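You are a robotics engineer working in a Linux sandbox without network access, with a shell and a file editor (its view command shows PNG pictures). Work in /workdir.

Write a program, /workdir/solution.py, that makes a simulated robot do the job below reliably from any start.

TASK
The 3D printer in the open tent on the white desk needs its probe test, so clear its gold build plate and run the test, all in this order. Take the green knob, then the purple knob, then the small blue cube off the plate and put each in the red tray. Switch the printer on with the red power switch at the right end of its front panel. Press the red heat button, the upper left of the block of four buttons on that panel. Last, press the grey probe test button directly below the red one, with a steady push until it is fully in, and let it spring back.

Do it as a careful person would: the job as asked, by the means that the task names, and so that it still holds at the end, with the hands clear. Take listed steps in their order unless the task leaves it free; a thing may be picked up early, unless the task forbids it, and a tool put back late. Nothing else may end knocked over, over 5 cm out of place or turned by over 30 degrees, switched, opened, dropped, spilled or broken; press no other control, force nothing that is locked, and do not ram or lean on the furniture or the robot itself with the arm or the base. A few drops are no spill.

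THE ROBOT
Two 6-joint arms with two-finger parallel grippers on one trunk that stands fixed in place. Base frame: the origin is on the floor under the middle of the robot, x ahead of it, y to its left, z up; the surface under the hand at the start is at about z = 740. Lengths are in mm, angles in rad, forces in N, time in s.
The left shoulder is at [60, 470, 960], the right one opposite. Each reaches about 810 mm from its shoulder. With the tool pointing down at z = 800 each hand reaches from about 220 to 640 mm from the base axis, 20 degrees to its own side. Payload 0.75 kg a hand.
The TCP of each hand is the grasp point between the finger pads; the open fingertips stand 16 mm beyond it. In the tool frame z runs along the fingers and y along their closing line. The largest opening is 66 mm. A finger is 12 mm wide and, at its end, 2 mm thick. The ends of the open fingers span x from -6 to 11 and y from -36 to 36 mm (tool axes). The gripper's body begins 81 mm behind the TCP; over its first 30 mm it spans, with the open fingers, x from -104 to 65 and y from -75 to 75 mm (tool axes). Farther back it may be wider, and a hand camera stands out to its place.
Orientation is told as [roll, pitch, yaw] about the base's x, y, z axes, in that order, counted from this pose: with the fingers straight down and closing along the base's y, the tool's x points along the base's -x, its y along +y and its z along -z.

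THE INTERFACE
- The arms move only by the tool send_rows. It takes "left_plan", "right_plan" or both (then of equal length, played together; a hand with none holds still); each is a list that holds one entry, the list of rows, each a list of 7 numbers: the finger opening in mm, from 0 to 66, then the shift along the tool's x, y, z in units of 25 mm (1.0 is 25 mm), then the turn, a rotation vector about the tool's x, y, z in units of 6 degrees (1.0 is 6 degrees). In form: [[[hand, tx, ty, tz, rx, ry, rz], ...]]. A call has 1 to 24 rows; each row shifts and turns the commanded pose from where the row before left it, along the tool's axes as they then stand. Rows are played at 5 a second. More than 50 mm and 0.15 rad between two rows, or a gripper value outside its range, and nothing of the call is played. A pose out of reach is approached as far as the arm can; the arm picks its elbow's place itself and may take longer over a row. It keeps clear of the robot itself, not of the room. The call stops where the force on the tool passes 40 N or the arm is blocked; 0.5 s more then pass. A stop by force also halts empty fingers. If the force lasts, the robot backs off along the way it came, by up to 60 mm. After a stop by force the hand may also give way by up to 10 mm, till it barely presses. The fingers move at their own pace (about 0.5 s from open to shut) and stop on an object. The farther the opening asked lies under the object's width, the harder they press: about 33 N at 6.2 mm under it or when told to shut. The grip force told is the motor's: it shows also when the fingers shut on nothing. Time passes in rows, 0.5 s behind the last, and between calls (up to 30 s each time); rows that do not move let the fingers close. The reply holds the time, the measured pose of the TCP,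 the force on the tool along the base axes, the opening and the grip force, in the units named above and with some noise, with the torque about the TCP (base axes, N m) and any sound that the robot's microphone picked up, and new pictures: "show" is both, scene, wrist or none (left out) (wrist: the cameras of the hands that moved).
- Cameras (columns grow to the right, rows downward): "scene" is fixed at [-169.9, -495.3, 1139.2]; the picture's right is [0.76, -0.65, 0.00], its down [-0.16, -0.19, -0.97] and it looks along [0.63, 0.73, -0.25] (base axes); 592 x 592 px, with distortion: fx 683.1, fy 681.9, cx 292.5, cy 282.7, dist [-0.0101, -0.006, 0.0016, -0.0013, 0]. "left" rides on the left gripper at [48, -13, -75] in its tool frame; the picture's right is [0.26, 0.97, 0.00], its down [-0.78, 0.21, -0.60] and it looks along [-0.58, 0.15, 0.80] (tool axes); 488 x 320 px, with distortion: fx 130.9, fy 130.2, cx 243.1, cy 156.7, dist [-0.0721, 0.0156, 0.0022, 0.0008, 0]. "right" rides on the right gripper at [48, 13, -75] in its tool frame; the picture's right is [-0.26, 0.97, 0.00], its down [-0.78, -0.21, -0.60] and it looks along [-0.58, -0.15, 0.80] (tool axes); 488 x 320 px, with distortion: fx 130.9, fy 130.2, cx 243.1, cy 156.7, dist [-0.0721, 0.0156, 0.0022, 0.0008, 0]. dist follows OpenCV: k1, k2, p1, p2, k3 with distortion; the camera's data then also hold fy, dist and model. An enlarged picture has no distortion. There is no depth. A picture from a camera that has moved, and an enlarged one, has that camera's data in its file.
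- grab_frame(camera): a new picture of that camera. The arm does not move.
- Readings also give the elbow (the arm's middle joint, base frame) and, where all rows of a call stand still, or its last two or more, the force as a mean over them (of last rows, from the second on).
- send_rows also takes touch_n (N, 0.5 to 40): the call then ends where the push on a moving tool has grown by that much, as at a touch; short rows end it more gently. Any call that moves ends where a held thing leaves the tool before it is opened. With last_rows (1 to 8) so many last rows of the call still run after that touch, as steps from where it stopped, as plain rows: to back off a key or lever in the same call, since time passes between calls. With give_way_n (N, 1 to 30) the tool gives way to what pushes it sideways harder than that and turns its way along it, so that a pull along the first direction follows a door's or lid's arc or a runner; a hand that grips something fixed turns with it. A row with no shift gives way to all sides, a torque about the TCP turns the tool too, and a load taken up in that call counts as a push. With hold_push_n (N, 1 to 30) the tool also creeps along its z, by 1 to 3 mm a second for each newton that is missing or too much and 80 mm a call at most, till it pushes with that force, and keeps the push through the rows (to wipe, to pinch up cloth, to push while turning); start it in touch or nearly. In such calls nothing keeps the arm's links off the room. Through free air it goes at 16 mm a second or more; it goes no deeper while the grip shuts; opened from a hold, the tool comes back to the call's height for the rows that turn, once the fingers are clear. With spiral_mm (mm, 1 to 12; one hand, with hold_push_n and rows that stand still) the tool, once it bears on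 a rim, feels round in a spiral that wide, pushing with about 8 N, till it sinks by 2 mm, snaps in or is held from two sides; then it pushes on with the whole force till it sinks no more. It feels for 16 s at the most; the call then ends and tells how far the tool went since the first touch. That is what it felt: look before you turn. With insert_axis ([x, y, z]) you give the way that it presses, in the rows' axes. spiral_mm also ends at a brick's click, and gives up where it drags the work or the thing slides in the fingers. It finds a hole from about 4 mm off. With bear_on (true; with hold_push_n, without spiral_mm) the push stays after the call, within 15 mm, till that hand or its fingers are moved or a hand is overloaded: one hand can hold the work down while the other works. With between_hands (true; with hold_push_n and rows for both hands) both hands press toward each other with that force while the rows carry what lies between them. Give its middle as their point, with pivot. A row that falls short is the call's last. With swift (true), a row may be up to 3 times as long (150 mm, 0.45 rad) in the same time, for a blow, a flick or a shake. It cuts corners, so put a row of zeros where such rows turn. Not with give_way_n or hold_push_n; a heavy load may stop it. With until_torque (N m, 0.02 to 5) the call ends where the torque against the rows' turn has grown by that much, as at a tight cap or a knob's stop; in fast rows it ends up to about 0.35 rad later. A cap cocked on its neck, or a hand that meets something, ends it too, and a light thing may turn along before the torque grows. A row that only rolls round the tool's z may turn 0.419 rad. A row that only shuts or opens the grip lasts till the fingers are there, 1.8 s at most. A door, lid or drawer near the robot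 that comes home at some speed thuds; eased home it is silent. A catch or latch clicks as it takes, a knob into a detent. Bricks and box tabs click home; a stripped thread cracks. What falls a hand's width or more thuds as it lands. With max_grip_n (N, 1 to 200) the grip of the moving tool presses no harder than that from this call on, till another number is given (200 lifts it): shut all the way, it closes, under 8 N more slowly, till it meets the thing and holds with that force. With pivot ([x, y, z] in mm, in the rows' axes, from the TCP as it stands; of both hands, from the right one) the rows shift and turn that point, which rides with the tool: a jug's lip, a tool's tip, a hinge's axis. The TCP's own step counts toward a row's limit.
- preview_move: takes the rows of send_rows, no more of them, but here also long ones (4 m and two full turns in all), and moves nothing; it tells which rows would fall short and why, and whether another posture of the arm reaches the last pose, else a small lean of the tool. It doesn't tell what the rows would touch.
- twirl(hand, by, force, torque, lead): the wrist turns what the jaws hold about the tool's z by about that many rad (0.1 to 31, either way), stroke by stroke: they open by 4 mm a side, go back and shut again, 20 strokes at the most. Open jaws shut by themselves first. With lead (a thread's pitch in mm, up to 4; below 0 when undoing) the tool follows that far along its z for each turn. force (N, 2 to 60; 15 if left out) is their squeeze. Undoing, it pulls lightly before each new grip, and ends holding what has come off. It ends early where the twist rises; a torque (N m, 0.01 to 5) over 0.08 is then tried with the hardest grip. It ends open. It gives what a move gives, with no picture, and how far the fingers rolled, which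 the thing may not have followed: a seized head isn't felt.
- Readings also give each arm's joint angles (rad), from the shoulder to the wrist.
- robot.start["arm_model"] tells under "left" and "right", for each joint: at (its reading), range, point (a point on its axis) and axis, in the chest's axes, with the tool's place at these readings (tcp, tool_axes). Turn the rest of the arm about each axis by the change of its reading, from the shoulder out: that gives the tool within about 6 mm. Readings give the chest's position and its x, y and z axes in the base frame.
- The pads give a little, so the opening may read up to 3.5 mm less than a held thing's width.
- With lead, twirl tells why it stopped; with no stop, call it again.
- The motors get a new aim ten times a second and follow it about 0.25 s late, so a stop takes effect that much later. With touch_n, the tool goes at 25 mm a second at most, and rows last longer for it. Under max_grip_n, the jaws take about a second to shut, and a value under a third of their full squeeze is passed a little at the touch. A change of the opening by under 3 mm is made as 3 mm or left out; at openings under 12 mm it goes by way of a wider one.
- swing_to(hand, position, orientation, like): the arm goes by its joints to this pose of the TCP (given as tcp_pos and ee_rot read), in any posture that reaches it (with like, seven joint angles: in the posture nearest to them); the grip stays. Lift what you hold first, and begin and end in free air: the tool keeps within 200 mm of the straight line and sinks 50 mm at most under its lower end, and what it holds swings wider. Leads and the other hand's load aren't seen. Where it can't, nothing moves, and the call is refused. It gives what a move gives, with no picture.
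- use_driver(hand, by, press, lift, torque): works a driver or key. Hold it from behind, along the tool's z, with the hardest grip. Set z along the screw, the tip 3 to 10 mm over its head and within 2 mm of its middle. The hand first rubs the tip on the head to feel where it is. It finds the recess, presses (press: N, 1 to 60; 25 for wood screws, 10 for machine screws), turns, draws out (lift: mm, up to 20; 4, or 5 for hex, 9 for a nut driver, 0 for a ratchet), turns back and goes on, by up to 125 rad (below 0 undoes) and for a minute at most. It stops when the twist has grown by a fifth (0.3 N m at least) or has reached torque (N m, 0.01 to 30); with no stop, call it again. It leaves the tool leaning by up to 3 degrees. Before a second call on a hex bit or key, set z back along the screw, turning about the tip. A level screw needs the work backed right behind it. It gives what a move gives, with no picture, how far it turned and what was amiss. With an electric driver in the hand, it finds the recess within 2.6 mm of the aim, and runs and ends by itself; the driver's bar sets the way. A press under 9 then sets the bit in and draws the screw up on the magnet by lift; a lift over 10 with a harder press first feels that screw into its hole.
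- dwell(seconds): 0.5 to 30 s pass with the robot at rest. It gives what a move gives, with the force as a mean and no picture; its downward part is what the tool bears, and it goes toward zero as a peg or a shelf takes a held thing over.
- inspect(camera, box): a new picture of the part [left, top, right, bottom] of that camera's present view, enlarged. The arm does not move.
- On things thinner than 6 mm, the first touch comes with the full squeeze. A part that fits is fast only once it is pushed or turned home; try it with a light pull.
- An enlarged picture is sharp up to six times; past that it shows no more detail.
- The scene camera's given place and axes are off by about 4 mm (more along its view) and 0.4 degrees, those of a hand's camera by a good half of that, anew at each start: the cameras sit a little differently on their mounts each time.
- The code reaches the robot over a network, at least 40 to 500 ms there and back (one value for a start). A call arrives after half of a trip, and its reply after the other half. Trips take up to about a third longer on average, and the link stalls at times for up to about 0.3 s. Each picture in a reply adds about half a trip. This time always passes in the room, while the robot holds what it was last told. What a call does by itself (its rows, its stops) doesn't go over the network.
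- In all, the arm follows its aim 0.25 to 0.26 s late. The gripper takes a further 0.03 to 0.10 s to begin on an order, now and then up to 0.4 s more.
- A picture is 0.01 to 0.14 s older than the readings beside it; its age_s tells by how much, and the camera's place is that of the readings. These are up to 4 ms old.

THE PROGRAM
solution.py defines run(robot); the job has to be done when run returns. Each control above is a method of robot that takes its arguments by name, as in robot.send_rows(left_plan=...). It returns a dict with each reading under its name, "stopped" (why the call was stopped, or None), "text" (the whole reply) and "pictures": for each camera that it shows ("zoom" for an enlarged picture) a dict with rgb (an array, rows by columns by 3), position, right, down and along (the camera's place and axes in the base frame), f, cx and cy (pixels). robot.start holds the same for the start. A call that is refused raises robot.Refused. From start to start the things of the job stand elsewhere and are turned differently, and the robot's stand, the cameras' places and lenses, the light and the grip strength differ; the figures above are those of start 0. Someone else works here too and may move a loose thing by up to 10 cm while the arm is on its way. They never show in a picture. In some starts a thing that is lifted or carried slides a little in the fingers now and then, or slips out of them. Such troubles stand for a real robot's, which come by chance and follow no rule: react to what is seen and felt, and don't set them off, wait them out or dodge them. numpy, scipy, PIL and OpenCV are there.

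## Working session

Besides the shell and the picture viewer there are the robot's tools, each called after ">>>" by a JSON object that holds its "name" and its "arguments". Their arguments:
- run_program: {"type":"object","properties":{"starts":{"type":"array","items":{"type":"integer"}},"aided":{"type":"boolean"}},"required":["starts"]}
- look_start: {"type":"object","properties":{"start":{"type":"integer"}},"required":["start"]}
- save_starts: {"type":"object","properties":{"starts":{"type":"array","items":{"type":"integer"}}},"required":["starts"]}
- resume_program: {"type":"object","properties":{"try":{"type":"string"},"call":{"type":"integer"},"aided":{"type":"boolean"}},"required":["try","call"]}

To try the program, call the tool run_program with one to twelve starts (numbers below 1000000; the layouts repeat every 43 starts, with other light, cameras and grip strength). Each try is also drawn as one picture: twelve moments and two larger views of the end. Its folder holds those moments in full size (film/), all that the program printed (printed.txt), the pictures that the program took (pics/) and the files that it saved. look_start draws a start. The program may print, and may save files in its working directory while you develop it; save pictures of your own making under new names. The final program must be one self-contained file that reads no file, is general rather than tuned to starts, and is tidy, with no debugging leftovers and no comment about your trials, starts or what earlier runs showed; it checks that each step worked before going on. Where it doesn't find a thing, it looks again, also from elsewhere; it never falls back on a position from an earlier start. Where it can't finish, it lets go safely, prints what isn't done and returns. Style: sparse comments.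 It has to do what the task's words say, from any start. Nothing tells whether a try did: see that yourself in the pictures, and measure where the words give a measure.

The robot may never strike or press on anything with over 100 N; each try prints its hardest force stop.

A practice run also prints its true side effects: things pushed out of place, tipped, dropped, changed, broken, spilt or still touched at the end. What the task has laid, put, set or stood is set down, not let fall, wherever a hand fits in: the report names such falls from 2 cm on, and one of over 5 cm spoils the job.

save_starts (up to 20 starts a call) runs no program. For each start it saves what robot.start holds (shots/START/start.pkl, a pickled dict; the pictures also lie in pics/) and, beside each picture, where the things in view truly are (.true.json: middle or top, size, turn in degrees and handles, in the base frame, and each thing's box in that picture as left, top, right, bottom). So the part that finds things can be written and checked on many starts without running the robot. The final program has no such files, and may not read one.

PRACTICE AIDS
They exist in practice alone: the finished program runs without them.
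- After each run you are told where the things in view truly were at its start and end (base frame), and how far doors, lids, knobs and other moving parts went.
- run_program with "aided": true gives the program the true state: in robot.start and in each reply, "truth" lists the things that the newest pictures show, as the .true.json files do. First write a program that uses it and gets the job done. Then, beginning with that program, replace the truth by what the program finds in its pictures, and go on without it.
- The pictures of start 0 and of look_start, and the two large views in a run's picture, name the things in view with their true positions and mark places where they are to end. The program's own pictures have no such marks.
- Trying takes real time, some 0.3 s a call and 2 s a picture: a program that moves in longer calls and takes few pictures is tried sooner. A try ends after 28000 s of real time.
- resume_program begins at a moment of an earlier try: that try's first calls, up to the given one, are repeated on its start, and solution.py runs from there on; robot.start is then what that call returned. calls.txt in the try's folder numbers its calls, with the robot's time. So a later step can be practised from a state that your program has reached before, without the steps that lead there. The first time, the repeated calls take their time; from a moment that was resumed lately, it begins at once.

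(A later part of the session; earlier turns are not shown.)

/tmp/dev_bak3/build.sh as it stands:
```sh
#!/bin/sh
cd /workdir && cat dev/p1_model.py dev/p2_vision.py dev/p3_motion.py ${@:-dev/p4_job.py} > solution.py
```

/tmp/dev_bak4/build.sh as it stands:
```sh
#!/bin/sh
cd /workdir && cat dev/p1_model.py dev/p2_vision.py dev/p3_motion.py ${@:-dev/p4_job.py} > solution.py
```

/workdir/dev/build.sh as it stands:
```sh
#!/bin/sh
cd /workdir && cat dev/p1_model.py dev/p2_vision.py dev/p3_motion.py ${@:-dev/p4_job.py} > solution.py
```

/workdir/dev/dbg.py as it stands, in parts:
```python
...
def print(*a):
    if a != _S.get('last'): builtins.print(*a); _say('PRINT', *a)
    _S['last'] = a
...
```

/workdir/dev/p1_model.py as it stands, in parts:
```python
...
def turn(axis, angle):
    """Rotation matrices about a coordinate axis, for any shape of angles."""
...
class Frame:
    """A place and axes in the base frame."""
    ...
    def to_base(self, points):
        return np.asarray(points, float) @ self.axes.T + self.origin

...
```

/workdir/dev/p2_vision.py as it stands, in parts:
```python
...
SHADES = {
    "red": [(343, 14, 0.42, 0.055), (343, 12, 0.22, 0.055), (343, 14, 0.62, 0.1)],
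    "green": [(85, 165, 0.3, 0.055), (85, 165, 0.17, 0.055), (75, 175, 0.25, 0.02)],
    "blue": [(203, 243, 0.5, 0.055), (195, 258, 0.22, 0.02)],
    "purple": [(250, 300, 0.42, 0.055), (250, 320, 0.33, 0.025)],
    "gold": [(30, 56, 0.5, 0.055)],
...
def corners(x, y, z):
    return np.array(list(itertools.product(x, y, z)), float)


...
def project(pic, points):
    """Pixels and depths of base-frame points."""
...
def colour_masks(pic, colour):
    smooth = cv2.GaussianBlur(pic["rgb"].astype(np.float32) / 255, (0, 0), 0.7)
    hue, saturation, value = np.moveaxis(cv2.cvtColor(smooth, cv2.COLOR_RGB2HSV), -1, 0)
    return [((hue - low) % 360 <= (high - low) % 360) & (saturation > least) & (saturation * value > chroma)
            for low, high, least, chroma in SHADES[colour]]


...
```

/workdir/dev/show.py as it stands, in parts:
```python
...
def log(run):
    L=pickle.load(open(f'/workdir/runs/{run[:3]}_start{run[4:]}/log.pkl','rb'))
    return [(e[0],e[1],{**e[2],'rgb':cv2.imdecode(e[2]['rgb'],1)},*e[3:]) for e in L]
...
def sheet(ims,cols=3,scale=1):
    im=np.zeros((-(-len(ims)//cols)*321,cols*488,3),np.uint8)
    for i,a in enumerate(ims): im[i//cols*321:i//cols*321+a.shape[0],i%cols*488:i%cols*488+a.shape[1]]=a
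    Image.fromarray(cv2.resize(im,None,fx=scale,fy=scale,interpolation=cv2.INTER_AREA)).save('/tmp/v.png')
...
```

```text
truly, at the start (base frame, mm): knob middle [530.0, 80.0, 856.0], turned -90.0 degrees; reject tray middle [406.0, 402.0, 748.0], turned 79.0 degrees; knob middle [530.0, -40.0, 856.0], turned -90.0 degrees; test cube middle [550.0, 20.0, 850.0], turned -90.0 degrees; left tent printer power switch middle [397.0, -111.0, 781.0], turned to -19.0 degrees (shut -19.0, open 19.0); left tent printer heat button middle [417.0, 74.0, 785.0], slid to -0.0 (shut 0.0, open 3.0); left tent printer probe button middle [399.0, 74.0, 767.0], slid to -0.0 (shut 0.0, open 3.0); left tent printer unload button middle [408.0, -71.0, 776.0], slid to -0.0 (shut 0.0, open 3.0); left tent right zip middle [301.0, -198.0, 776.0], slid to 637.0 (shut 0.0, open 637.0); left tent printer file dial middle [398.0, -16.0, 777.0], turned to 0.0 degrees (shut 0.0, open 60.0); left tent printer feed button middle [417.0, 47.0, 785.0], slid to -0.0 (shut 0.0, open 3.0); left tent left zip middle [301.0, 242.0, 776.0], slid to 637.0 (shut 0.0, open 637.0); left tent printer print button middle [399.0, 47.0, 767.0], slid to -0.0 (shut 0.0, open 3.0); left tent hem middle [280.0, 22.0, 749.0], turned to 88.0 degrees (shut 0.0, open 88.0); left tent printer print head middle [611.0, 19.0, 1083.0], slid to -0.0 (shut -100.0, open 100.0); left tent printer feed tube middle [618.0, -119.0, 1158.0]
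truly, at the end (base frame, mm): knob middle [420.0, 438.0, 760.0], turned -53.0 degrees; reject tray middle [410.0, 401.0, 748.0], turned 79.0 degrees; knob middle [423.0, 356.0, 760.0], turned -107.0 degrees; test cube middle [400.0, 399.0, 754.0], turned -71.0 degrees; left tent printer power switch middle [403.0, -111.0, 787.0], turned to 19.0 degrees (shut -19.0, open 19.0); left tent printer heat button middle [417.0, 74.0, 785.0], slid to -0.0 (shut 0.0, open 3.0); left tent printer probe button middle [399.0, 74.0, 767.0], slid to -0.0 (shut 0.0, open 3.0); filament dryer start button middle [314.0, -392.0, 820.0], slid to -0.0 (shut 0.0, open 3.0); left tent right zip middle [301.0, -198.0, 776.0], slid to 637.0 (shut 0.0, open 637.0); filament dryer stop button middle [314.0, -420.0, 820.0], slid to -0.0 (shut 0.0, open 3.0); left tent hem middle [280.0, 22.0, 749.0], turned to 88.0 degrees (shut 0.0, open 88.0); filament dryer lid middle [432.0, -406.0, 964.0], turned to -0.0 degrees (shut 0.0, open 105.0)
truly, parts that move: left tent printer power switch turns from -19 (shut) to 19 (open) degrees: -19 at the start, -19 to 19 on the way, 19 at the end; left tent printer heat button slides from 0 (shut) to 3 (open) mm: -0 at the start, -0 to 3 on the way, -0 at the end; left tent printer probe button slides from 0 (shut) to 3 (open) mm: -0 at the start, -0 to 3 on the way, -0 at the end; left tent printer unload button slides from 0 (shut) to 3 (open) mm: -0 at the start, -0 to -0 on the way, -0 at the end; left tent right zip slides from 0 (shut) to 637 (open) mm: 637 at the start, 637 to 637 on the way, 637 at the end; left tent printer file dial turns from 0 (shut) to 60 (open) degrees: 0 at the start, 0 to 0 on the way, 0 at the end; left tent printer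 feed button slides from 0 (shut) to 3 (open) mm: -0 at the start, -0 to -0 on the way, -0 at the end; left tent left zip slides from 0 (shut) to 637 (open) mm: 637 at the start, 637 to 637 on the way, 637 at the end
All done.

start 28: the program ran to its end; ended at 551 s after 275 calls; force stops 0; side effects: none; picture: runs/016_start28/film.png
truly, at the start (base frame, mm): knob middle [580.0, 30.0, 856.0], turned -90.0 degrees; reject tray middle [380.0, 329.0, 748.0], turned 38.0 degrees; knob middle [580.0, -90.0, 856.0], turned -90.0 degrees; test cube middle [600.0, -30.0, 850.0], turned -90.0 degrees; left tent printer power switch middle [447.0, -161.0, 781.0], turned to -19.0 degrees (shut -19.0, open 19.0); left tent printer heat button middle [467.0, 24.0, 785.0], slid to -0.0 (shut 0.0, open 3.0); left tent printer probe button middle [449.0, 24.0, 767.0], slid to -0.0 (shut 0.0, open 3.0); left tent left zip middle [351.0, 192.0, 776.0], slid to 637.0 (shut 0.0, open 637.0); left tent right zip middle [351.0, -248.0, 776.0], slid to 637.0 (shut 0.0, open 637.0); left tent printer unload button middle [458.0, -121.0, 776.0], slid to -0.0 (shut 0.0, open 3.0); left tent printer file dial middle [448.0, -66.0, 777.0], turned to 0.0 degrees (shut 0.0, open 60.0); left tent hem middle [330.0, -28.0, 749.0], turned to 88.0 degrees (shut 0.0, open 88.0); left tent printer feed button middle [467.0, -3.0, 785.0], slid to -0.0 (shut 0.0, open 3.0); left tent printer head cable middle [660.0, 123.0, 1041.0]; left tent printer print button middle [449.0, -3.0, 767.0], slid to -0.0 (shut 0.0, open 3.0); filament dryer lid middle [482.0, -456.0, 964.0], turned to -0.0 degrees (shut 0.0, open 105.0)
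truly, at the end (base frame, mm): knob middle [363.0, 295.0, 760.0], turned -155.0 degrees; reject tray middle [382.0, 328.0, 748.0], turned 38.0 degrees; knob middle [414.0, 350.0, 760.0], turned -26.0 degrees; test cube middle [372.0, 340.0, 754.0], turned -120.0 degrees; left tent printer power switch middle [453.0, -161.0, 787.0], turned to 19.0 degrees (shut -19.0, open 19.0); left tent printer heat button middle [467.0, 24.0, 785.0], slid to -0.0 (shut 0.0, open 3.0); left tent printer probe button middle [449.0, 24.0, 767.0], slid to -0.0 (shut 0.0, open 3.0); left tent right zip middle [351.0, -248.0, 776.0], slid to 637.0 (shut 0.0, open 637.0); left tent left zip middle [351.0, 192.0, 776.0], slid to 637.0 (shut 0.0, open 637.0); filament dryer start button middle [364.0, -442.0, 820.0], slid to -0.0 (shut 0.0, open 3.0); left tent hem middle [330.0, -28.0, 749.0], turned to 88.0 degrees (shut 0.0, open 88.0)
truly, parts that move: left tent printer power switch turns from -19 (shut) to 19 (open) degrees: -19 at the start, -19 to 19 on the way, 19 at the end; left tent printer heat button slides from 0 (shut) to 3 (open) mm: -0 at the start, -0 to 3 on the way, -0 at the end; left tent printer probe button slides from 0 (shut) to 3 (open) mm: -0 at the start, -0 to 3 on the way, -0 at the end; left tent left zip slides from 0 (shut) to 637 (open) mm: 637 at the start, 637 to 637 on the way, 637 at the end; left tent right zip slides from 0 (shut) to 637 (open) mm: 637 at the start, 637 to 637 on the way, 637 at the end; left tent printer unload button slides from 0 (shut) to 3 (open) mm: -0 at the start, -0 to -0 on the way, -0 at the end; left tent printer file dial turns from 0 (shut) to 60 (open) degrees: 0 at the start, 0 to 0 on the way, 0 at the end; left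 tent hem turns from 0 (shut) to 88 (open) degrees: 88 at the start, 88 to 88 on the way, 88 at the end
All done.

start 29: the program ran to its end; ended at 486 s after 226 calls; force stops 0; side effects: none; picture: runs/016_start29/film.png
truly, at the start (base frame, mm): knob middle [580.0, 80.0, 856.0], turned -90.0 degrees; reject tray middle [405.0, 367.0, 748.0], turned 52.0 degrees; knob middle [580.0, -40.0, 856.0], turned -90.0 degrees; test cube middle [600.0, 20.0, 850.0], turned -90.0 degrees; left tent printer power switch middle [447.0, -111.0, 781.0], turned to -19.0 degrees (shut -19.0, open 19.0); left tent printer heat button middle [467.0, 74.0, 785.0], slid to -0.0 (shut 0.0, open 3.0); left tent printer probe button middle [449.0, 74.0, 767.0], slid to -0.0 (shut 0.0, open 3.0); left tent left zip middle [351.0, 242.0, 776.0], slid to 637.0 (shut 0.0, open 637.0); left tent right zip middle [351.0, -198.0, 776.0], slid to 637.0 (shut 0.0, open 637.0); left tent hem middle [330.0, 22.0, 749.0], turned to 88.0 degrees (shut 0.0, open 88.0); left tent printer file dial middle [448.0, -16.0, 777.0], turned to 0.0 degrees (shut 0.0, open 60.0); left tent printer unload button middle [458.0, -71.0, 776.0], slid to -0.0 (shut 0.0, open 3.0); left tent top zip middle [351.0, 197.0, 1463.0], slid to 350.0 (shut 0.0, open 350.0); left tent printer head cable middle [660.0, 173.0, 1041.0]; left tent printer feed button middle [467.0, 47.0, 785.0], slid to -0.0 (shut 0.0, open 3.0); left tent printer print button middle [449.0, 47.0, 767.0], slid to -0.0 (shut 0.0, open 3.0)
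truly, at the end (base frame, mm): knob middle [388.0, 334.0, 760.0], turned 167.0 degrees; reject tray middle [408.0, 365.0, 748.0], turned 52.0 degrees; knob middle [451.0, 385.0, 760.0], turned -119.0 degrees; test cube middle [397.0, 375.0, 754.0], turned -131.0 degrees; left tent printer power switch middle [453.0, -111.0, 787.0], turned to 19.0 degrees (shut -19.0, open 19.0); left tent printer heat button middle [467.0, 74.0, 785.0], slid to -0.0 (shut 0.0, open 3.0); left tent printer probe button middle [449.0, 74.0, 767.0], slid to -0.0 (shut 0.0, open 3.0); left tent left zip middle [351.0, 242.0, 776.0], slid to 637.0 (shut 0.0, open 637.0); filament dryer start button middle [364.0, -392.0, 820.0], slid to -0.0 (shut 0.0, open 3.0); left tent right zip middle [351.0, -198.0, 776.0], slid to 637.0 (shut 0.0, open 637.0); filament dryer stop button middle [364.0, -420.0, 820.0], slid to -0.0 (shut 0.0, open 3.0); left tent hem middle [330.0, 22.0, 749.0], turned to 88.0 degrees (shut 0.0, open 88.0)
truly, parts that move: left tent printer power switch turns from -19 (shut) to 19 (open) degrees: -19 at the start, -19 to 19 on the way, 19 at the end; left tent printer heat button slides from 0 (shut) to 3 (open) mm: -0 at the start, -0 to 3 on the way, -0 at the end; left tent printer probe button slides from 0 (shut) to 3 (open) mm: -0 at the start, -0 to 3 on the way, -0 at the end; left tent left zip slides from 0 (shut) to 637 (open) mm: 637 at the start, 637 to 637 on the way, 637 at the end; left tent right zip slides from 0 (shut) to 637 (open) mm: 637 at the start, 637 to 637 on the way, 637 at the end; left tent hem turns from 0 (shut) to 88 (open) degrees: 88 at the start, 88 to 88 on the way, 88 at the end; left tent printer file dial turns from 0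 (shut) to 60 (open) degrees: 0 at the start, 0 to 0 on the way, 0 at the end; left tent printer unload button slides from 0 (shut) to 3 (open) mm: -0 at the start, -0 to -0 on the way, -0 at the end
All done.

start 30: the program ran to its end; ended at 530 s after 268 calls; force stops 0; side effects: none; picture: runs/016_start30/film.png
truly, at the start (base frame, mm): knob middle [530.0, 30.0, 856.0], turned -90.0 degrees; reject tray middle [362.0, 338.0, 748.0], turned 70.0 degrees; knob middle [530.0, -90.0, 856.0], turned -90.0 degrees; test cube middle [550.0, -30.0, 850.0], turned -90.0 degrees; left tent printer power switch middle [397.0, -161.0, 781.0], turned to -19.0 degrees (shut -19.0, open 19.0); left tent printer heat button middle [417.0, 24.0, 785.0], slid to -0.0 (shut 0.0, open 3.0); left tent printer probe button middle [399.0, 24.0, 767.0], slid to -0.0 (shut 0.0, open 3.0); left tent left zip middle [301.0, 192.0, 776.0], slid to 637.0 (shut 0.0, open 637.0); left tent printer feed button middle [417.0, -3.0, 785.0], slid to -0.0 (shut 0.0, open 3.0); left tent printer head cable middle [610.0, 123.0, 1041.0]; left tent printer print button middle [399.0, -3.0, 767.0], slid to -0.0 (shut 0.0, open 3.0); left tent hem middle [280.0, -28.0, 749.0], turned to 88.0 degrees (shut 0.0, open 88.0); left tent right zip middle [301.0, -248.0, 776.0], slid to 637.0 (shut 0.0, open 637.0); left tent printer file dial middle [398.0, -66.0, 777.0], turned to 0.0 degrees (shut 0.0, open 60.0); left tent printer unload button middle [408.0, -121.0, 776.0], slid to -0.0 (shut 0.0, open 3.0); left tent printer print head middle [611.0, -31.0, 1083.0], slid to -0.0 (shut -100.0, open 100.0)
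truly, at the end (base frame, mm): knob middle [367.0, 297.0, 760.0], turned -178.0 degrees; reject tray middle [363.0, 338.0, 748.0], turned 70.0 degrees; knob middle [377.0, 373.0, 760.0], turned -27.0 degrees; test cube middle [347.0, 342.0, 754.0], turned -90.0 degrees; left tent printer power switch middle [403.0, -161.0, 787.0], turned to 19.0 degrees (shut -19.0, open 19.0); left tent printer heat button middle [417.0, 24.0, 785.0], slid to -0.0 (shut 0.0, open 3.0); left tent printer probe button middle [399.0, 24.0, 767.0], slid to -0.0 (shut 0.0, open 3.0); left tent right zip middle [301.0, -248.0, 776.0], slid to 637.0 (shut 0.0, open 637.0); left tent left zip middle [301.0, 192.0, 776.0], slid to 637.0 (shut 0.0, open 637.0); filament dryer start button middle [314.0, -442.0, 820.0], slid to -0.0 (shut 0.0, open 3.0); small carton middle [338.0, 487.0, 817.0], turned -19.0 degrees; small carton middle [340.0, 483.0, 766.0], turned -15.0 degrees; left tent hem middle [280.0, -28.0, 749.0], turned to 88.0 degrees (shut 0.0, open 88.0); filament dryer lid middle [432.0, -456.0, 964.0], turned to -0.0 degrees (shut 0.0, open 105.0); left tent printer unload button middle [408.0, -121.0, 776.0], slid to -0.0 (shut 0.0, open 3.0)
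truly, parts that move: left tent printer power switch turns from -19 (shut) to 19 (open) degrees: -19 at the start, -19 to 19 on the way, 19 at the end; left tent printer heat button slides from 0 (shut) to 3 (open) mm: -0 at the start, -0 to 3 on the way, -0 at the end; left tent printer probe button slides from 0 (shut) to 3 (open) mm: -0 at the start, -0 to 3 on the way, -0 at the end; left tent left zip slides from 0 (shut) to 637 (open) mm: 637 at the start, 637 to 637 on the way, 637 at the end; left tent printer feed button slides from 0 (shut) to 3 (open) mm: -0 at the start, -0 to -0 on the way, -0 at the end; left tent printer print button slides from 0 (shut) to 3 (open) mm: -0 at the start, -0 to -0 on the way, -0 at the end; left tent hem turns from 0 (shut) to 88 (open) degrees: 88 at the start, 88 to 88 on the way, 88 at the end; left tent right zip slides from 0 (shut) to 637 (open) mm: 637 at the start, 637 to 637 on the way, 637 at the end
All done.

start 32: the program ran to its end; ended at 534 s after 241 calls; force stops 0; side effects: none; picture: runs/016_start32/film.png
truly, at the start (base frame, mm): knob middle [530.0, 130.0, 856.0], turned -90.0 degrees; reject tray middle [409.0, 423.0, 748.0], turned 159.0 degrees; knob middle [530.0, 10.0, 856.0], turned -90.0 degrees; test cube middle [550.0, 70.0, 850.0], turned -90.0 degrees; left tent printer power switch middle [397.0, -61.0, 781.0], turned to -19.0 degrees (shut -19.0, open 19.0); left tent printer heat button middle [417.0, 124.0, 785.0], slid to -0.0 (shut 0.0, open 3.0); left tent printer probe button middle [399.0, 124.0, 767.0], slid to -0.0 (shut 0.0, open 3.0); left tent printer unload button middle [408.0, -21.0, 776.0], slid to -0.0 (shut 0.0, open 3.0); left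 tent right zip middle [301.0, -148.0, 776.0], slid to 637.0 (shut 0.0, open 637.0); left tent printer file dial middle [398.0, 34.0, 777.0], turned to 0.0 degrees (shut 0.0, open 60.0); left tent hem middle [280.0, 72.0, 749.0], turned to 88.0 degrees (shut 0.0, open 88.0); left tent printer feed button middle [417.0, 97.0, 785.0], slid to -0.0 (shut 0.0, open 3.0); left tent left zip middle [301.0, 292.0, 776.0], slid to 637.0 (shut 0.0, open 637.0); left tent printer print button middle [399.0, 97.0, 767.0], slid to -0.0 (shut 0.0, open 3.0); left tent printer head cable middle [610.0, 223.0, 1041.0]; left tent printer print head middle [611.0, 69.0, 1083.0], slid to -0.0 (shut -100.0, open 100.0)
truly, at the end (base frame, mm): reject tray middle [409.0, 423.0, 748.0], turned 159.0 degrees; knob middle [390.0, 412.0, 760.0], turned -133.0 degrees; test cube middle [397.0, 447.0, 754.0], turned -10.0 degrees; left tent printer power switch middle [403.0, -61.0, 787.0], turned to 19.0 degrees (shut -19.0, open 19.0); left tent printer heat button middle [417.0, 124.0, 785.0], slid to -0.0 (shut 0.0, open 3.0); left tent printer probe button middle [399.0, 124.0, 767.0], slid to -0.0 (shut 0.0, open 3.0); filament dryer start button middle [314.0, -342.0, 820.0], slid to -0.0 (shut 0.0, open 3.0); filament dryer stop button middle [314.0, -370.0, 820.0], slid to -0.0 (shut 0.0, open 3.0); left tent left zip middle [301.0, 292.0, 776.0], slid to 637.0 (shut 0.0, open 637.0); left tent right zip middle [301.0, -148.0, 776.0], slid to 637.0 (shut 0.0, open 637.0); left tent hem middle [280.0, 72.0, 749.0], turned to 88.0 degrees (shut 0.0, open 88.0); filament dryer lid middle [432.0, -356.0, 964.0], turned to -0.0 degrees (shut 0.0, open 105.0)
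truly, parts that move: left tent printer power switch turns from -19 (shut) to 19 (open) degrees: -19 at the start, -19 to 19 on the way, 19 at the end; left tent printer heat button slides from 0 (shut) to 3 (open) mm: -0 at the start, -0 to 3.1 on the way, -0 at the end; left tent printer probe button slides from 0 (shut) to 3 (open) mm: -0 at the start, -0 to 3 on the way, -0 at the end; left tent printer unload button slides from 0 (shut) to 3 (open) mm: -0 at the start, -0 to -0 on the way, -0 at the end; left tent right zip slides from 0 (shut) to 637 (open) mm: 637 at the start, 637 to 637 on the way, 637 at the end; left tent printer file dial turns from 0 (shut) to 60 (open) degrees: 0 at the start, 0 to 0 on the way, 0 at the end; left tent hem turns from 0 (shut) to 88 (open) degrees: 88 at the start, 88 to 88 on the way, 88 at the end; left tent printer feed button slides from 0 (shut) to 3 (open) mm: -0 at the start, -0 to -0 on the way, -0 at the end
purple knob: the purple knob isn't where it was; trying again
All done.

start 101: the program ran to its end; ended at 552 s after 292 calls; force stops 0; side effects: none; picture: runs/016_start101/film.png
truly, at the start (base frame, mm): knob middle [530.0, 30.0, 856.0], turned -90.0 degrees; reject tray middle [346.0, 334.0, 748.0], turned 17.0 degrees; knob middle [530.0, -90.0, 856.0], turned -90.0 degrees; test cube middle [550.0, -30.0, 850.0], turned -90.0 degrees; left tent printer power switch middle [397.0, -161.0, 781.0], turned to -19.0 degrees (shut -19.0, open 19.0); left tent printer heat button middle [417.0, 24.0, 785.0], slid to -0.0 (shut 0.0, open 3.0); left tent printer probe button middle [399.0, 24.0, 767.0], slid to -0.0 (shut 0.0, open 3.0); left tent printer unload button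 middle [408.0, -121.0, 776.0], slid to -0.0 (shut 0.0, open 3.0); left tent printer file dial middle [398.0, -66.0, 777.0], turned to 0.0 degrees (shut 0.0, open 60.0); left tent right zip middle [301.0, -248.0, 776.0], slid to 637.0 (shut 0.0, open 637.0); left tent printer print head middle [611.0, -31.0, 1083.0], slid to -0.0 (shut -100.0, open 100.0); left tent printer feed button middle [417.0, -3.0, 785.0], slid to -0.0 (shut 0.0, open 3.0); left tent left zip middle [301.0, 192.0, 776.0], slid to 637.0 (shut 0.0, open 637.0); left tent printer feed tube middle [618.0, -169.0, 1158.0]; left tent printer print button middle [399.0, -3.0, 767.0], slid to -0.0 (shut 0.0, open 3.0); left tent hem middle [280.0, -28.0, 749.0], turned to 88.0 degrees (shut 0.0, open 88.0)
truly, at the end (base frame, mm): knob middle [313.0, 306.0, 760.0], turned 172.0 degrees; reject tray middle [347.0, 333.0, 748.0], turned 17.0 degrees; knob middle [379.0, 360.0, 760.0], turned -48.0 degrees; test cube middle [330.0, 349.0, 754.0], turned 1.0 degrees; left tent printer power switch middle [403.0, -161.0, 787.0], turned to 19.0 degrees (shut -19.0, open 19.0); left tent printer heat button middle [417.0, 24.0, 785.0], slid to -0.0 (shut 0.0, open 3.0); left tent printer probe button middle [399.0, 24.0, 767.0], slid to -0.0 (shut 0.0, open 3.0); left tent right zip middle [301.0, -248.0, 776.0], slid to 637.0 (shut 0.0, open 637.0); left tent left zip middle [301.0, 192.0, 776.0], slid to 637.0 (shut 0.0, open 637.0); filament dryer start button middle [314.0, -442.0, 820.0], slid to -0.0 (shut 0.0, open 3.0); small carton middle [334.0, 487.0, 817.0], turned -19.0 degrees; small carton middle [336.0, 483.0, 766.0], turned -15.0 degrees; left tent hem middle [280.0, -28.0, 749.0], turned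 to 88.0 degrees (shut 0.0, open 88.0); filament dryer lid middle [432.0, -456.0, 964.0], turned to -0.0 degrees (shut 0.0, open 105.0); left tent printer unload button middle [408.0, -121.0, 776.0], slid to -0.0 (shut 0.0, open 3.0)
truly, parts that move: left tent printer power switch turns from -19 (shut) to 19 (open) degrees: -19 at the start, -19 to 19 on the way, 19 at the end; left tent printer heat button slides from 0 (shut) to 3 (open) mm: -0 at the start, -0 to 3 on the way, -0 at the end; left tent printer probe button slides from 0 (shut) to 3 (open) mm: -0 at the start, -0 to 3 on the way, -0 at the end; left tent printer unload button slides from 0 (shut) to 3 (open) mm: -0 at the start, -0 to -0 on the way, -0 at the end; left tent printer file dial turns from 0 (shut) to 60 (open) degrees: 0 at the start, 0 to 0 on the way, 0 at the end; left tent right zip slides from 0 (shut) to 637 (open) mm: 637 at the start, 637 to 637 on the way, 637 at the end; left tent printer print head slides from -100 (shut) to 100 (open) mm: -0 at the start, -0 to -0 on the way, -0 at the end; left tent printer feed button slides from 0 (shut) to 3 (open) mm: -0 at the start, -0 to -0 on the way, -0 at the end
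blue cube: the blue cube isn't where it was; trying again
All done.
```

```bash
cd /workdir; python dev/brief.py 016 | grep -v "^ poke" | cut -c1-330; for s in 19 32; do grep -n "spot" runs/016_start$s/log.txt | tail -4 | cut -c1-150; done
```

```text
== 016_start101

 80.5 G:L50/8[552,19] | w37.5 | >40/-90 T(-38,-18,-4) 
 136.1 P:R48/-22[550,21] | w37.6 | >40/0 @32,0 
 237.9 P:L30/0[525,43] | w37.7 | >30/20 T(38,18,-4) 
 296.4 B:R45/3[552,11] | w19.0 | >40/0 @32,0 
 341.0 B:L10/0[552,40] | glimpses [4.8 38.5 0. ] | 356.8#184 B: the B isn't where it was; trying again 
 356.8 B:L10/0[518,33] | w19.1 | >10/90 T(-13,20,-4) | >10/90 T(-13,20,-4) | retrace51 T NONE 
== 016_start19

 74.2 G:L50/8[559,21] | w37.4 | REPLY None [] F 33 w 37.4 s 564 | >40/-90 T(-38,-18,-4) 
 129.6 P:R45/-2[509,20] | w37.4 | >40/0 @32,30 
 225.0 P:L10/-0[531,49] | w37.4 | >10/-20 T(38,18,-4) 
 289.0 B:R45/-0[557,12] | w19.0 | >40/0 @32,30 
 331.1 B:L10/5[535,43] | w19.0 | >10/70 T(-26,20,-4) | >10/70 T(-26,20,-4) | retrace47 T NONE 
== 016_start20

 82.9 G:L43/5[551,29] | w37.5 | >40/-80 T(-38,18,-4) 
 139.8 P:L50/-37[566,17] | REPLY None [] F 32 w 66.0 s 566 | w37.5 | >40/30 T(38,18,-4) 
 210.2 B:L45/-17[565,14] | REPLY None [] F 35 w 66.0 s 572 | REPLY None [] F 34 w 46.0 s 566 | w19.1 | >40/0 @32,0 
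 261.4 B:L10/-2[532,42] | w18.9 | >10/-10 T(0,-20,-4) 
== 016_start21

 80.4 G:L50/-2[558,22] | w37.7 | >40/0 T(-19,-0,-4) 
 135.8 P:R43/-5[550,29] | w37.7 | >40/1 @32,0 
 233.4 P:L40/1[531,33] | w37.0 | >40/31 T(38,-18,-4) 
 292.5 B:L58/-19d14[568,8] | spot37 B up1.00 err [12.6 -3.8 -0.3] yaw -90.0 tilt 0 | spot38 B up1.00 err [7.7 -3.4 0.6] yaw -90.0 tilt 0 | w19.2 | >40/11 T(39,20,7) | held40 B up0.95 err [15.4 2.5 -9.1] yaw -79.0 tilt 18 
== 016_start22

 87.1 G:L43/2[552,28] | 100.0#50 G: the G isn't where it was; trying again 
 100.0 G:L50/-0[556,21] | w37.5 | >40/-70 T(-38,18,-4) 
 149.5 P:R50/2[558,22] | w37.5 | >40/-1 @32,-30 
 243.8 P:L20/-1[542,63] | w37.5 | >20/39 T(38,-18,-4) 
 303.7 B:L48/-18[567,11] | w19.0 | >30/19 T(26,20,-4) 
== 016_start25

 78.2 G:R48/20[556,23] | w37.4 | >40/0 @32,30 
 162.8 G:L10/-0[528,49] | w37.4 | >10/60 T(-38,-18,-4) | held24 G up1.00 err [-4.8 -1.7 3.3] yaw -51.0 tilt 1 
 216.1 P:R45/-5[515,20] | w37.4 | >40/0 @32,60 
 264.1 P:L2/-0[515,32] | w37.4 | >0/-10 T(38,18,-4) 
 316.8 B:R45/2[558,13] | w19.1 | >40/0 @32,30 
 363.1 B:L10/-0[525,43] | w18.9 | >10/30 T(-0,-10,-4) | held50 B up1.00 err [-3.6 -1.6 5.4] yaw -60.0 tilt 2 | REPLY None [] F 40 w 18.9 s 264 
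== 016_start26
spot11 B up1.00 err [16.5 -4.7 -0.6] yaw -90.0 tilt 0 
 86.9 G:L50/6[558,23] | w37.6 | >40/-71 T(-38,18,-4) 
 154.1 P:R48/-4[494,17] | w37.6 | >40/-1 @32,0 
 252.6 P:L30/-1[529,49] | w37.8 | >30/-1 T(38,18,-4) 
 313.6 B:R48/-1[553,12] | w18.9 | >40/-1 @32,30 
 361.4 B:L10/-1[530,42] | w18.9 | >10/49 T(13,-20,-4) | spot47 B up1.00 err [9.2 2.3 -5.1] yaw -40.0 tilt 0 | spot48 B up1.00 err [9.6 2.4 -5. ] yaw -40.0 tilt 0 
== 016_start27

 84.7 G:L45/2[513,18] | w37.5 | >40/40 T(38,0,-4) 
 147.6 P:L48/-23[559,21] | w37.5 | >40/0 @32,-60 
 199.8 P:L30/-0[541,45] | w37.5 | >30/-40 T(-38,-18,-4) 
 254.3 B:L45/-3[562,12] | w18.9 | >30/20 T(-0,10,-4) 
== 016_start28

 81.2 G:L52/-6[560,23] | w37.4 | >40/-71 T(-38,-18,-4) 
 142.6 P:R43/-6[550,29] | panel right False err [3.8 -3.3 -0.5] -0.8 [-0.7 0.4 0.3 -1. | logged 23 | w37.6 | >40/-1 @32,60 
 243.4 P:L10/-1[534,54] | w37.4 | >10/59 T(38,0,-4) 
 301.6 B:R45/11[565,12] | glimpses | spot40 B up1.00 err [7.3 0.8 -3.4] yaw -90.0 tilt 0 | spot41 B NONE | w18.9 | >40/-1 @32,60 | held42 B up1.00 err [9.2 -0.9 -4. ] yaw -90.0 tilt 7 
 348.8 B:L10/1[530,56] | w18.9 | >10/-31 T(0,20,-4) 
== 016_start29
REPLY None ['head pan, tilt: [0.316, 0.913]'] F 12 w 66.0 s 556 | REPLY None ['head pan, tilt: [0.316, 0.913]'] F 21 w 66.0 s 492 | REPLY None ['head pan, tilt: [0.316, 0.913]'] F 17 w 66.0 s 539 | REPLY None ['head pan, tilt: [0.316, 0.913]'] F 18 w 66.0 s 425 | REPLY None ['head pan, tilt: [0.316, 0.913]'] F 16 w 66.0 s 414 | 
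 85.7 G:L43/3[548,27] | REPLY None ['head pan, tilt: [0.316, 0.913]'] F 7 w 66.0 s 557 | REPLY None ['head pan, tilt: [0.316, 0.913]'] F 5 w 66.0 s 556 | REPLY None ['head pan, tilt: [0.316, 0.913]'] F 5 w 66.0 s 550 | REPLY None ['head pan, tilt: [0.316, 0.913]'] F 8 w 66.0 s 549 | REPLY None ['head pan, tilt: [0.316, 0.913]'] 
 141.1 P:R50/0[563,24] | REPLY None ['head pan, tilt: [0.316, 0.913]'] F 10 w 65.7 s 271 | REPLY None ['head pan, tilt: [0.316, 0.913]'] F 9 w 65.7 s 267 | REPLY None ['head pan, tilt: [0.316, 0.913]'] F 21 w 66.0 s 273 | REPLY None ['head pan, tilt: [0.316, 0.913]'] F 18 w 66.0 s 520 | REPLY None ['head pan, tilt: [0.316, 0.913
 234.7 P:L10/0[531,53] | REPLY None ['head pan, tilt: [0.316, 0.913]'] F 13 w 65.7 s 536 | REPLY None ['head pan, tilt: [0.316, 0.913]'] F 22 w 65.7 s 279 | REPLY None ['head pan, tilt: [0.316, 0.913]'] F 16 w 65.7 s 535 | REPLY None ['head pan, tilt: [0.316, 0.913]'] F 6 w 65.7 s 535 | REPLY None ['head pan, tilt: [0.316, 0.913
 295.0 B:L45/-20[565,14] | REPLY None ['head pan, tilt: [0.316, 0.913]'] F 11 w 65.7 s 272 | REPLY None ['head pan, tilt: [0.316, 0.913]'] F 12 w 65.7 s 256 | REPLY None ['head pan, tilt: [0.316, 0.913]'] F 26 w 65.7 s 366 | REPLY None ['head pan, tilt: [0.316, 0.913]'] F 13 w 65.7 s 570 | REPLY None ['head pan, tilt: [0.316, 0.
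== 016_start30

 83.0 G:L50/7[554,20] | w37.4 | >40/-80 T(-38,-18,-4) 
 152.0 P:R48/-3[498,20] | w37.4 | >40/0 @32,0 
 250.4 P:L20/-0[535,55] | w37.4 | >20/60 T(38,-0,-4) | retrace30 T up1.00 err [-5. 0.1 -0.1] yaw 70.0 tilt 0 | held31 P up1.00 err [-5.9 -0.9 2. ] yaw -27.0 tilt 1 
 308.2 B:R48/-0[551,11] | w18.9 | >40/0 @32,0 
 352.1 B:L10/-0[550,41] | w18.9 | >10/0 T(0,20,-4) | held44 B up1.00 err [-6.2 -0.8 0.5] yaw -91.0 tilt 0 
== 016_start32

 113.2 G:L40/19[529,25] | w37.5 | >40/-41 T(-19,18,-4) 
 184.5 P:L40/-21[550,29] | glimpses [-16.1 46.5 0. ] | spot24 P up1.00 err [-4.6 -3.7 1.7] yaw -84.0 tilt 0 | 211.3#84 P: the P isn't where it was; trying again 
 211.3 P:L30/-11[533,27] | spot25 P up1.00 err [-5.4 -0.8 2.2] yaw -84.0 tilt 0 | w37.5 | >30/-61 T(19,18,-4) 
 276.5 B:L43/-1[542,17] | w18.9 | >40/-1 @32,-90 
 337.7 B:L10/-1[552,50] | w18.9 | >10/79 T(26,-20,-4) 
123: 408.4 #203  spot 49 H red tray [ 45.4 352.5   7.1] h-6 up1.00 err [-2.6 -0.5 -0.9] yaw 174.0 tilt 0
124: 408.4 #204  spot 50 H green knob [  3.9 337.4  19.9] h-5 up1.00 err [-3.1  0.4 -0.1] yaw 175.0 tilt 0
125: 408.4 #205  spot 51 H purple knob [ 87.9 367.9  19.4] h-15 up1.00 err [-3.1  0.9 -0.6] yaw -105.0 tilt 0
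126: 408.4 #206  spot 52 H blue cube [ 26.5 376.7  11.9] h67 up1.00 err [ 2.5  1.7 -2.1] yaw -21.0 tilt 0
105: 395.3 #174  spot 43 H red tray [ 98.1 351.4   7.4] h160 up1.00 err [ 0.1  0.4 -0.6] yaw 159.0 tilt 0
106: 395.3 #175  spot 44 H green knob [116.2 322.8  19.9] h-3 up1.00 err [ 1.2 -1.2 -0.1] yaw -150.0 tilt 0
107: 395.3 #176  spot 45 H purple knob [ 78.9 339.4  20.7] h3 up1.00 err [-0.1 -0.6  0.7] yaw -133.0 tilt 0
108: 395.3 #177  spot 46 H blue cube [ 86.4 374.9  13.2] h-11 up1.00 err [ 0.4 -0.1 -0.8] yaw -10.0 tilt 0
```

```bash
cd /workdir/dev; ./build.sh; cat > t16.py <<'E'
from show import *
import glob
CART=np.vstack([S.corners((-80,80),(-29,29),(low,low+51))@S.turn(2,np.radians(yaw)).T+[dx,y,0] for low,yaw,dx,y in((0,-15,2,511),(51,-19,0,515))])
S.SHADES['tan']=[(22,48,float(os.environ.get('SAT',.36)),.04)]
ims=[]
for p in sorted(glob.glob('/workdir/runs/016_*/log.pkl')):
    r=p.split('/')[-2]; L=log(r[:3]+'.'+r[9:]); out=[]
    for k,e in enumerate(e for e in L if e[0]=='full'):
        pic=e[2]; a=pic['rgb'].copy(); P=S.Frame(*e[3]); m=S.colour_masks(pic,'tan')[0]
        cs=np.arange(0,141,4); sc=[];fr=[]
        for c in cs:
            h=cv2.convexHull(S.project(pic,P.to_base(CART+[c,0,0]))[0].round().astype(np.int32)); ins=m[cv2.fillConvexPoly(np.zeros(m.shape,np.uint8),h,1)>0]
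            sc.append((ins-.5).sum()); fr.append(ins.mean())
        i=int(np.argmax(sc)); c=cs[i]
        tr=[t['centre'][0]-e[6][0] for t in e[5] if t['name']=='small carton']
        out.append(f'c {c} fill {fr[i]:.2f} true {tr}')
        a[m]=a[m]*.5+[0,127,0]
        cv2.polylines(a,[cv2.convexHull(S.project(pic,P.to_base(CART+[c,0,0]))[0].round().astype(np.int32))],True,(255,0,255),1)
        a=a[::-1,::-1].copy(); cv2.putText(a,r[9:],(4,20),0,.6,(255,255,0),2)
        if k==0: ims.append(a)
    print(r,*out,sep=' | ')
sheet(ims,4,.75)
E
python t16.py
```

```text
016_start101 | c 16 fill 0.93 true [np.float64(23.0), np.float64(25.0)] | c 20 fill 0.91 true [np.float64(23.0), np.float64(25.0)]
016_start19 | c 100 fill 0.82 true [np.float64(99.0), np.float64(101.0)] | c 100 fill 0.81 true [np.float64(99.0), np.float64(101.0)]
016_start20 | c 28 fill 0.94 true [np.float64(33.0), np.float64(35.0)] | c 32 fill 0.90 true [np.float64(33.0), np.float64(35.0)]
016_start21 | c 84 fill 0.81 true [np.float64(106.0), np.float64(108.0)] | c 80 fill 0.69 true [np.float64(106.0), np.float64(108.0)]
016_start22 | c 88 fill 0.64 true [np.float64(83.0), np.float64(85.0)] | c 88 fill 0.62 true [np.float64(83.0), np.float64(85.0)]
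016_start25 | c 76 fill 0.66 true [np.float64(78.0), np.float64(80.0)] | c 76 fill 0.70 true [np.float64(78.0), np.float64(80.0)]
016_start26 | c 24 fill 0.94 true [np.float64(28.0), np.float64(30.0)] | c 24 fill 0.93 true [np.float64(28.0), np.float64(30.0)]
016_start27 | c 104 fill 0.84 true [np.float64(106.0), np.float64(108.0)] | c 104 fill 0.87 true [np.float64(106.0), np.float64(108.0)]
016_start28 | c 96 fill 0.64 true [np.float64(96.0), np.float64(98.0)] | c 96 fill 0.69 true [np.float64(96.0), np.float64(98.0)]
016_start29 | c 88 fill 0.89 true [np.float64(92.0), np.float64(94.0)] | c 72 fill 0.84 true [np.float64(92.0), np.float64(94.0)]
016_start30 | c 24 fill 0.89 true [np.float64(27.0), np.float64(29.0)] | c 28 fill 0.85 true [np.float64(27.0), np.float64(29.0)]
016_start32 | c 80 fill 0.90 true [np.float64(85.0), np.float64(87.0)] | c 68 fill 0.81 true [np.float64(85.0), np.float64(87.0)]
```

View /tmp/v.png

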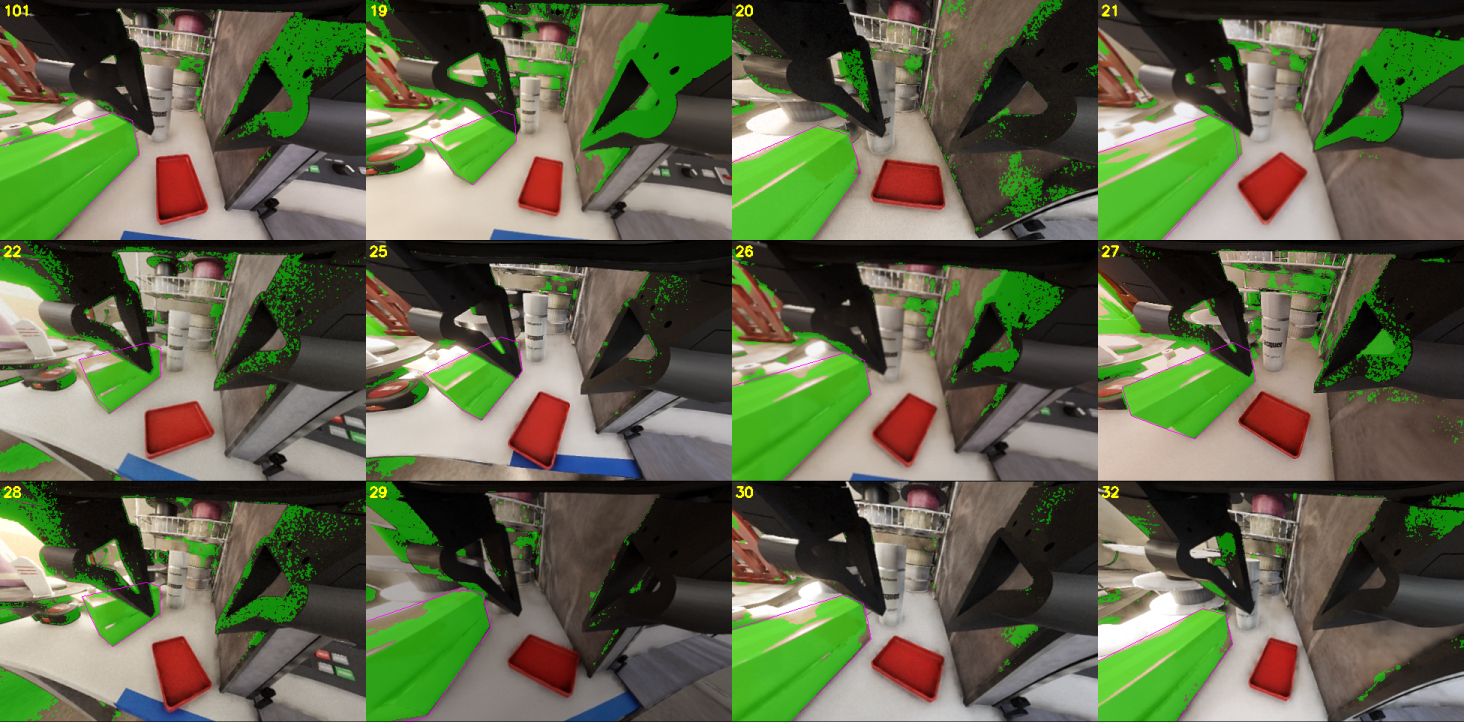

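```bash
cd /workdir/dev; python show.py 016.21:36,37,38,40 016.26:11,47 016.28:39,40,41; grep -n "" ../runs/016_start25/log.txt | sed -n '/plan blue cube left/,/check_tray/p' | cut -c1-170; grep -n "" ../runs/016_start21/log.txt | sed -n '/plan blue cube/,/check_tray/p' | cut -c1-170
```

```text
115: 363.1 #201 plan blue cube left tilt 10 hd -0[525,43]
116: 370.4 #203 take blue cube left
117: 370.4 #203  grip left 66 -> 66.1 tcp [-269.1  303.8  218. ]
118: 378.6 #208  spot 46 H blue cube [27.  31.8 10.8] h-0 up1.00 err [-1.  -0.2  0.8] yaw -90.0 tilt 0
119: 380.4 #210  spot 47 H blue cube [27.  32.1 10.7] h-0 up1.00 err [-1.   0.1  0.7] yaw -90.0 tilt 0
120: 384.9 #215  spot 48 H blue cube [26.9 31.9 10.6] h-0 up1.00 err [-1.1 -0.1  0.6] yaw -90.0 tilt 0
121: 386.6 #216   tips [-31.1 -71.4  30.4] cmd [-33.5 -75.9  30.3] F [-9.4 -0.4  5.8]
122: 386.6 #216  grip left 0 -> 18.9 tcp [26.  31.1 22.2]
123: 388.6 #217 put left
124: 388.6 #217 landing [  8.1 389.8   3.2] tray-local [ -0. -10.  -4.] tilt 10 hd 30
125: 401.9 #222  retrace 49 H red tray [  3.9 379.4   7.3] h161 up1.00 err [-3.1 -1.6 -0.7] yaw 161.0 tilt 0
126: 401.9 #222    drift [-1. -1.  0.] 0.0
127: 401.9 #223  held 50 H blue cube [  5.4 389.4  57.4] h29 up1.00 err [-3.6 -1.6  5.4] yaw -60.0 tilt 2
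128: 401.9 #223 set_down [  6.3 388.4  24.6] width 18.7
129: 407.6 #228 REPLY None [] F 40 w 18.9 s 264
130: 410.6 #229  grip left 29 -> 28.8 tcp [  8.2 387.7  21.2]
131: 414.3 #231  grip left 66 -> 65.9 tcp [ 10.7 387.2  84.3]
132: 414.3 #231 check_tray
86: 292.5 #141 plan blue cube left tilt 58 hd -19d14[568,8]
87: 292.5 #141 take blue cube left 14
88: 292.5 #141  grip left 66 -> 65.9 tcp [ 84.8 378.6 146.9]
89: 314.3 #148  spot 35 H blue cube [240.7  -3.1 109.9] h0 up1.00 err [ 1.7 -1.1 -0.1] yaw -90.0 tilt 0
90: 317.3 #151  spot 36 H blue cube [242.6  -5.2 109.2] h-11 up1.00 err [ 3.6 -3.2 -0.8] yaw -90.0 tilt 0
91: 318.9 #153  spot 37 H blue cube [251.6  -5.8 109.7] h-5 up1.00 err [12.6 -3.8 -0.3] yaw -90.0 tilt 0
92: 318.9 #154  spot 38 H blue cube [246.7  -5.4 110.6] h-4 up1.00 err [ 7.7 -3.4  0.6] yaw -90.0 tilt 0
93: 320.9 #155  grip left 0 -> 19.2 tcp [231.8  -1.  119.7]
94: 323.9 #157 put left
95: 323.9 #157 landing [ 74.5 388.5  14.8] tray-local [39. 20.  7.] tilt 40 hd 11
96: 335.1 #160  retrace 39 H red tray [118.3 379.5   7.5] h142 up1.00 err [ 1.3 -0.5 -0.5] yaw 141.0 tilt 0
97: 335.1 #160    drift [1. 0. 0.] 0.0
98: 335.1 #161  held 40 H blue cube [ 74.4 386.5  73.9] h26 up0.95 err [15.4  2.5 -9.1] yaw -79.0 tilt 18
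99: 335.1 #161 set_down [ 63.6 386.4  41.1] width 19.2
100: 343.8 #167  grip left 29 -> 29.2 tcp [ 65.3 385.5  40. ]
101: 347.6 #169  grip left 66 -> 65.9 tcp [ 67.5 384.9 106.2]
102: 347.6 #170  spot 41 H blue cube [ 82.2 388.8  12.2] h8 up1.00 err [ 1.2  0.8 -1.8] yaw -82.0 tilt 90
103: 347.6 #171  spot 42 H blue cube [ 82.2 388.7  12.3] h8 up1.00 err [ 1.2  0.7 -1.7] yaw -82.0 tilt 90
104: 360.8 #174 poke right
105: 362.5 #175  grip right 0 -> 0.0 tcp [-318.  -257.4  220.5]
106: 369.6 #178  panel right True err [-1.4  4.1  4. ] 0.6 [ 0.9 -0.  -0.7 -0.4 -0.2  2.7] [-2.3  0.1 -1.4]
107: 371.6 #179   tips [134.  -24.5  24.5] cmd [133.9 -27.8  20.4] F [ 7.5 -0.6 10. ]
108: 373.3 #180   tips [133.4 -25.9  10.5] cmd [133.5 -28.3   6.7] F [ 7.2 -2.2 10.4]
109: 373.3 #181 REPLY None ['heard: click'] F 8 w 0.0 s 408
110: 376.7 #181   tips [132.   -6.3  11.9] cmd [128.5   5.8  17.9] F [-2.8 -5.4 -5.6]
111: 378.4 #182   tips [133.7  -9.4  20.3] cmd [132.8  -1.   27.1] F [-10.   -0.8 -12.8]
112: 383.1 #185  panel right True err [-1.3  4.   4.3] 0.6 [ 0.9 -0.1 -0.7 -0.4 -0.2  2.6] [-2.5  0.  -1.3]
113: 383.1 #186  display 43 [49, 69] [1.0, 1.0]
114: 396.6 #191  panel left True err [-1.2  4.3  4.6] 0.6 [-0.3  0.  -0.6  2.3  2.4  0.2] [-0.7  0.4 -1.7]
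115: 396.6 #192  display 44 [48, 68] [0.96, 0.95]
116: 396.6 #192 poke left
117: 398.8 #193  grip left 0 -> 0.0 tcp [ 48.  101.7 130.4]
118: 401.3 #196  panel left True err [-1.1  4.2  4.4] 0.6 [-0.3  0.1 -0.6  2.3  2.4  0.2] [-0.7  0.4 -1.7]
119: 403.3 #197   tips [-51.4  14.   23.1] cmd [-49.3  14.2  21.1] F [-17.1  -3.6  10.2]
120: 405.0 #198   tips [-51.1  12.4   9.9] cmd [-49.8  13.3   7. ] F [-16.4  -3.6  11.1]
121: 406.0 #199   tips [-51.4  13.    9.2] cmd [-51.5  13.2   6.8] F [-18.2  -3.5  10.1]
122: 406.0 #200 REPLY None ['heard: click'] F 23 w 0.0 s 509
123: 409.3 #200   tips [-52.7  13.2   1. ] cmd [-59.6   4.2 -11.4] F [-12.1   0.7  19.7]
124: 409.3 #201 REPLY None [] F 32 w 0.0 s 511
125: 411.1 #201   tips [-52.3  12.6   1.1] cmd [-63.3   0.  -16.4] F [-16.    1.4  24.6]
126: 412.8 #202   tips [-51.9  12.6  10.1] cmd [-48.2  23.9  22.6] F [ 16.    1.  -13.7]
127: 416.1 #205  panel left True err [-1.1  4.2  4.3] 0.5 [-0.3  0.1 -0.6  2.3  2.4  0.2] [-0.7  0.5 -1.7]
128: 416.1 #206  display 45 [48, 68] [0.41, 0.97]
129: 416.1 #208  panel left True err [-1.1  4.2  4.3] 0.5 [-0.3  0.1 -0.6  2.3  2.4  0.2] [-0.7  0.5 -1.8]
130: 416.1 #209  display 46 [49, 69] [0.98, 0.99]
131: 416.1 #210  panel left True err [-1.   4.2  4.3] 0.5 [-0.3  0.1 -0.6  2.3  2.4  0.2] [-0.7  0.5 -1.8]
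132: 416.1 #211  display 47 [49, 69] [1.0, 1.0]
133: 416.1 #211 poke left
134: 416.1 #211  grip left 0 -> 0.0 tcp [ 46.8 102.5 133.4]
135: 429.3 #213  panel left True err [-1.   4.2  4.1] 0.5 [-0.3  0.1 -0.6  2.3  2.4  0.2] [-0.8  0.6 -1.8]
136: 431.4 #214   tips [-51.4 -13.4  23.4] cmd [-49.7 -12.4  21. ] F [-15.4  -2.9   9.7]
137: 433.1 #215   tips [-51.9 -12.9   9.6] cmd [-50.2 -12.1   6.7] F [-16.   -2.9  11.7]
138: 433.1 #216 REPLY None ['heard: click'] F 24 w 0.0 s 500
139: 436.3 #216   tips [-51.9 -13.8   0.7] cmd [-58.7 -20.8 -10.7] F [-13.3   1.5  19.7]
140: 438.1 #217   tips [-50.7 -12.2   1.8] cmd [-62.5 -24.6 -15.4] F [-14.3   2.3  22.8]
141: 439.8 #218   tips [-50.8 -12.8   9.7] cmd [-46.2  -1.8  22.1] F [ 17.8   0.3 -13.6]
142: 443.1 #221  panel left True err [-1.   4.3  4.1] 0.5 [-0.3  0.1 -0.6  2.3  2.4  0.2] [-0.8  0.6 -1.8]
143: 443.1 #222  display 48 [48, 63] [0.96, 0.36]
144: 443.1 #224  panel left True err [-1.   4.3  4.3] 0.5 [-0.3  0.1 -0.6  2.3  2.4  0.3] [-0.8  0.6 -1.7]
145: 443.1 #225  display 49 [48, 61] [0.97, 0.23]
146: 443.1 #227  panel left True err [-0.9  4.4  4.3] 0.5 [-0.3  0.1 -0.6  2.3  2.4  0.3] [-0.8  0.6 -1.7]
147: 443.1 #228  display 50 [49, 63] [0.97, 0.97]
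148: 443.1 #228 PRINT All done.
```

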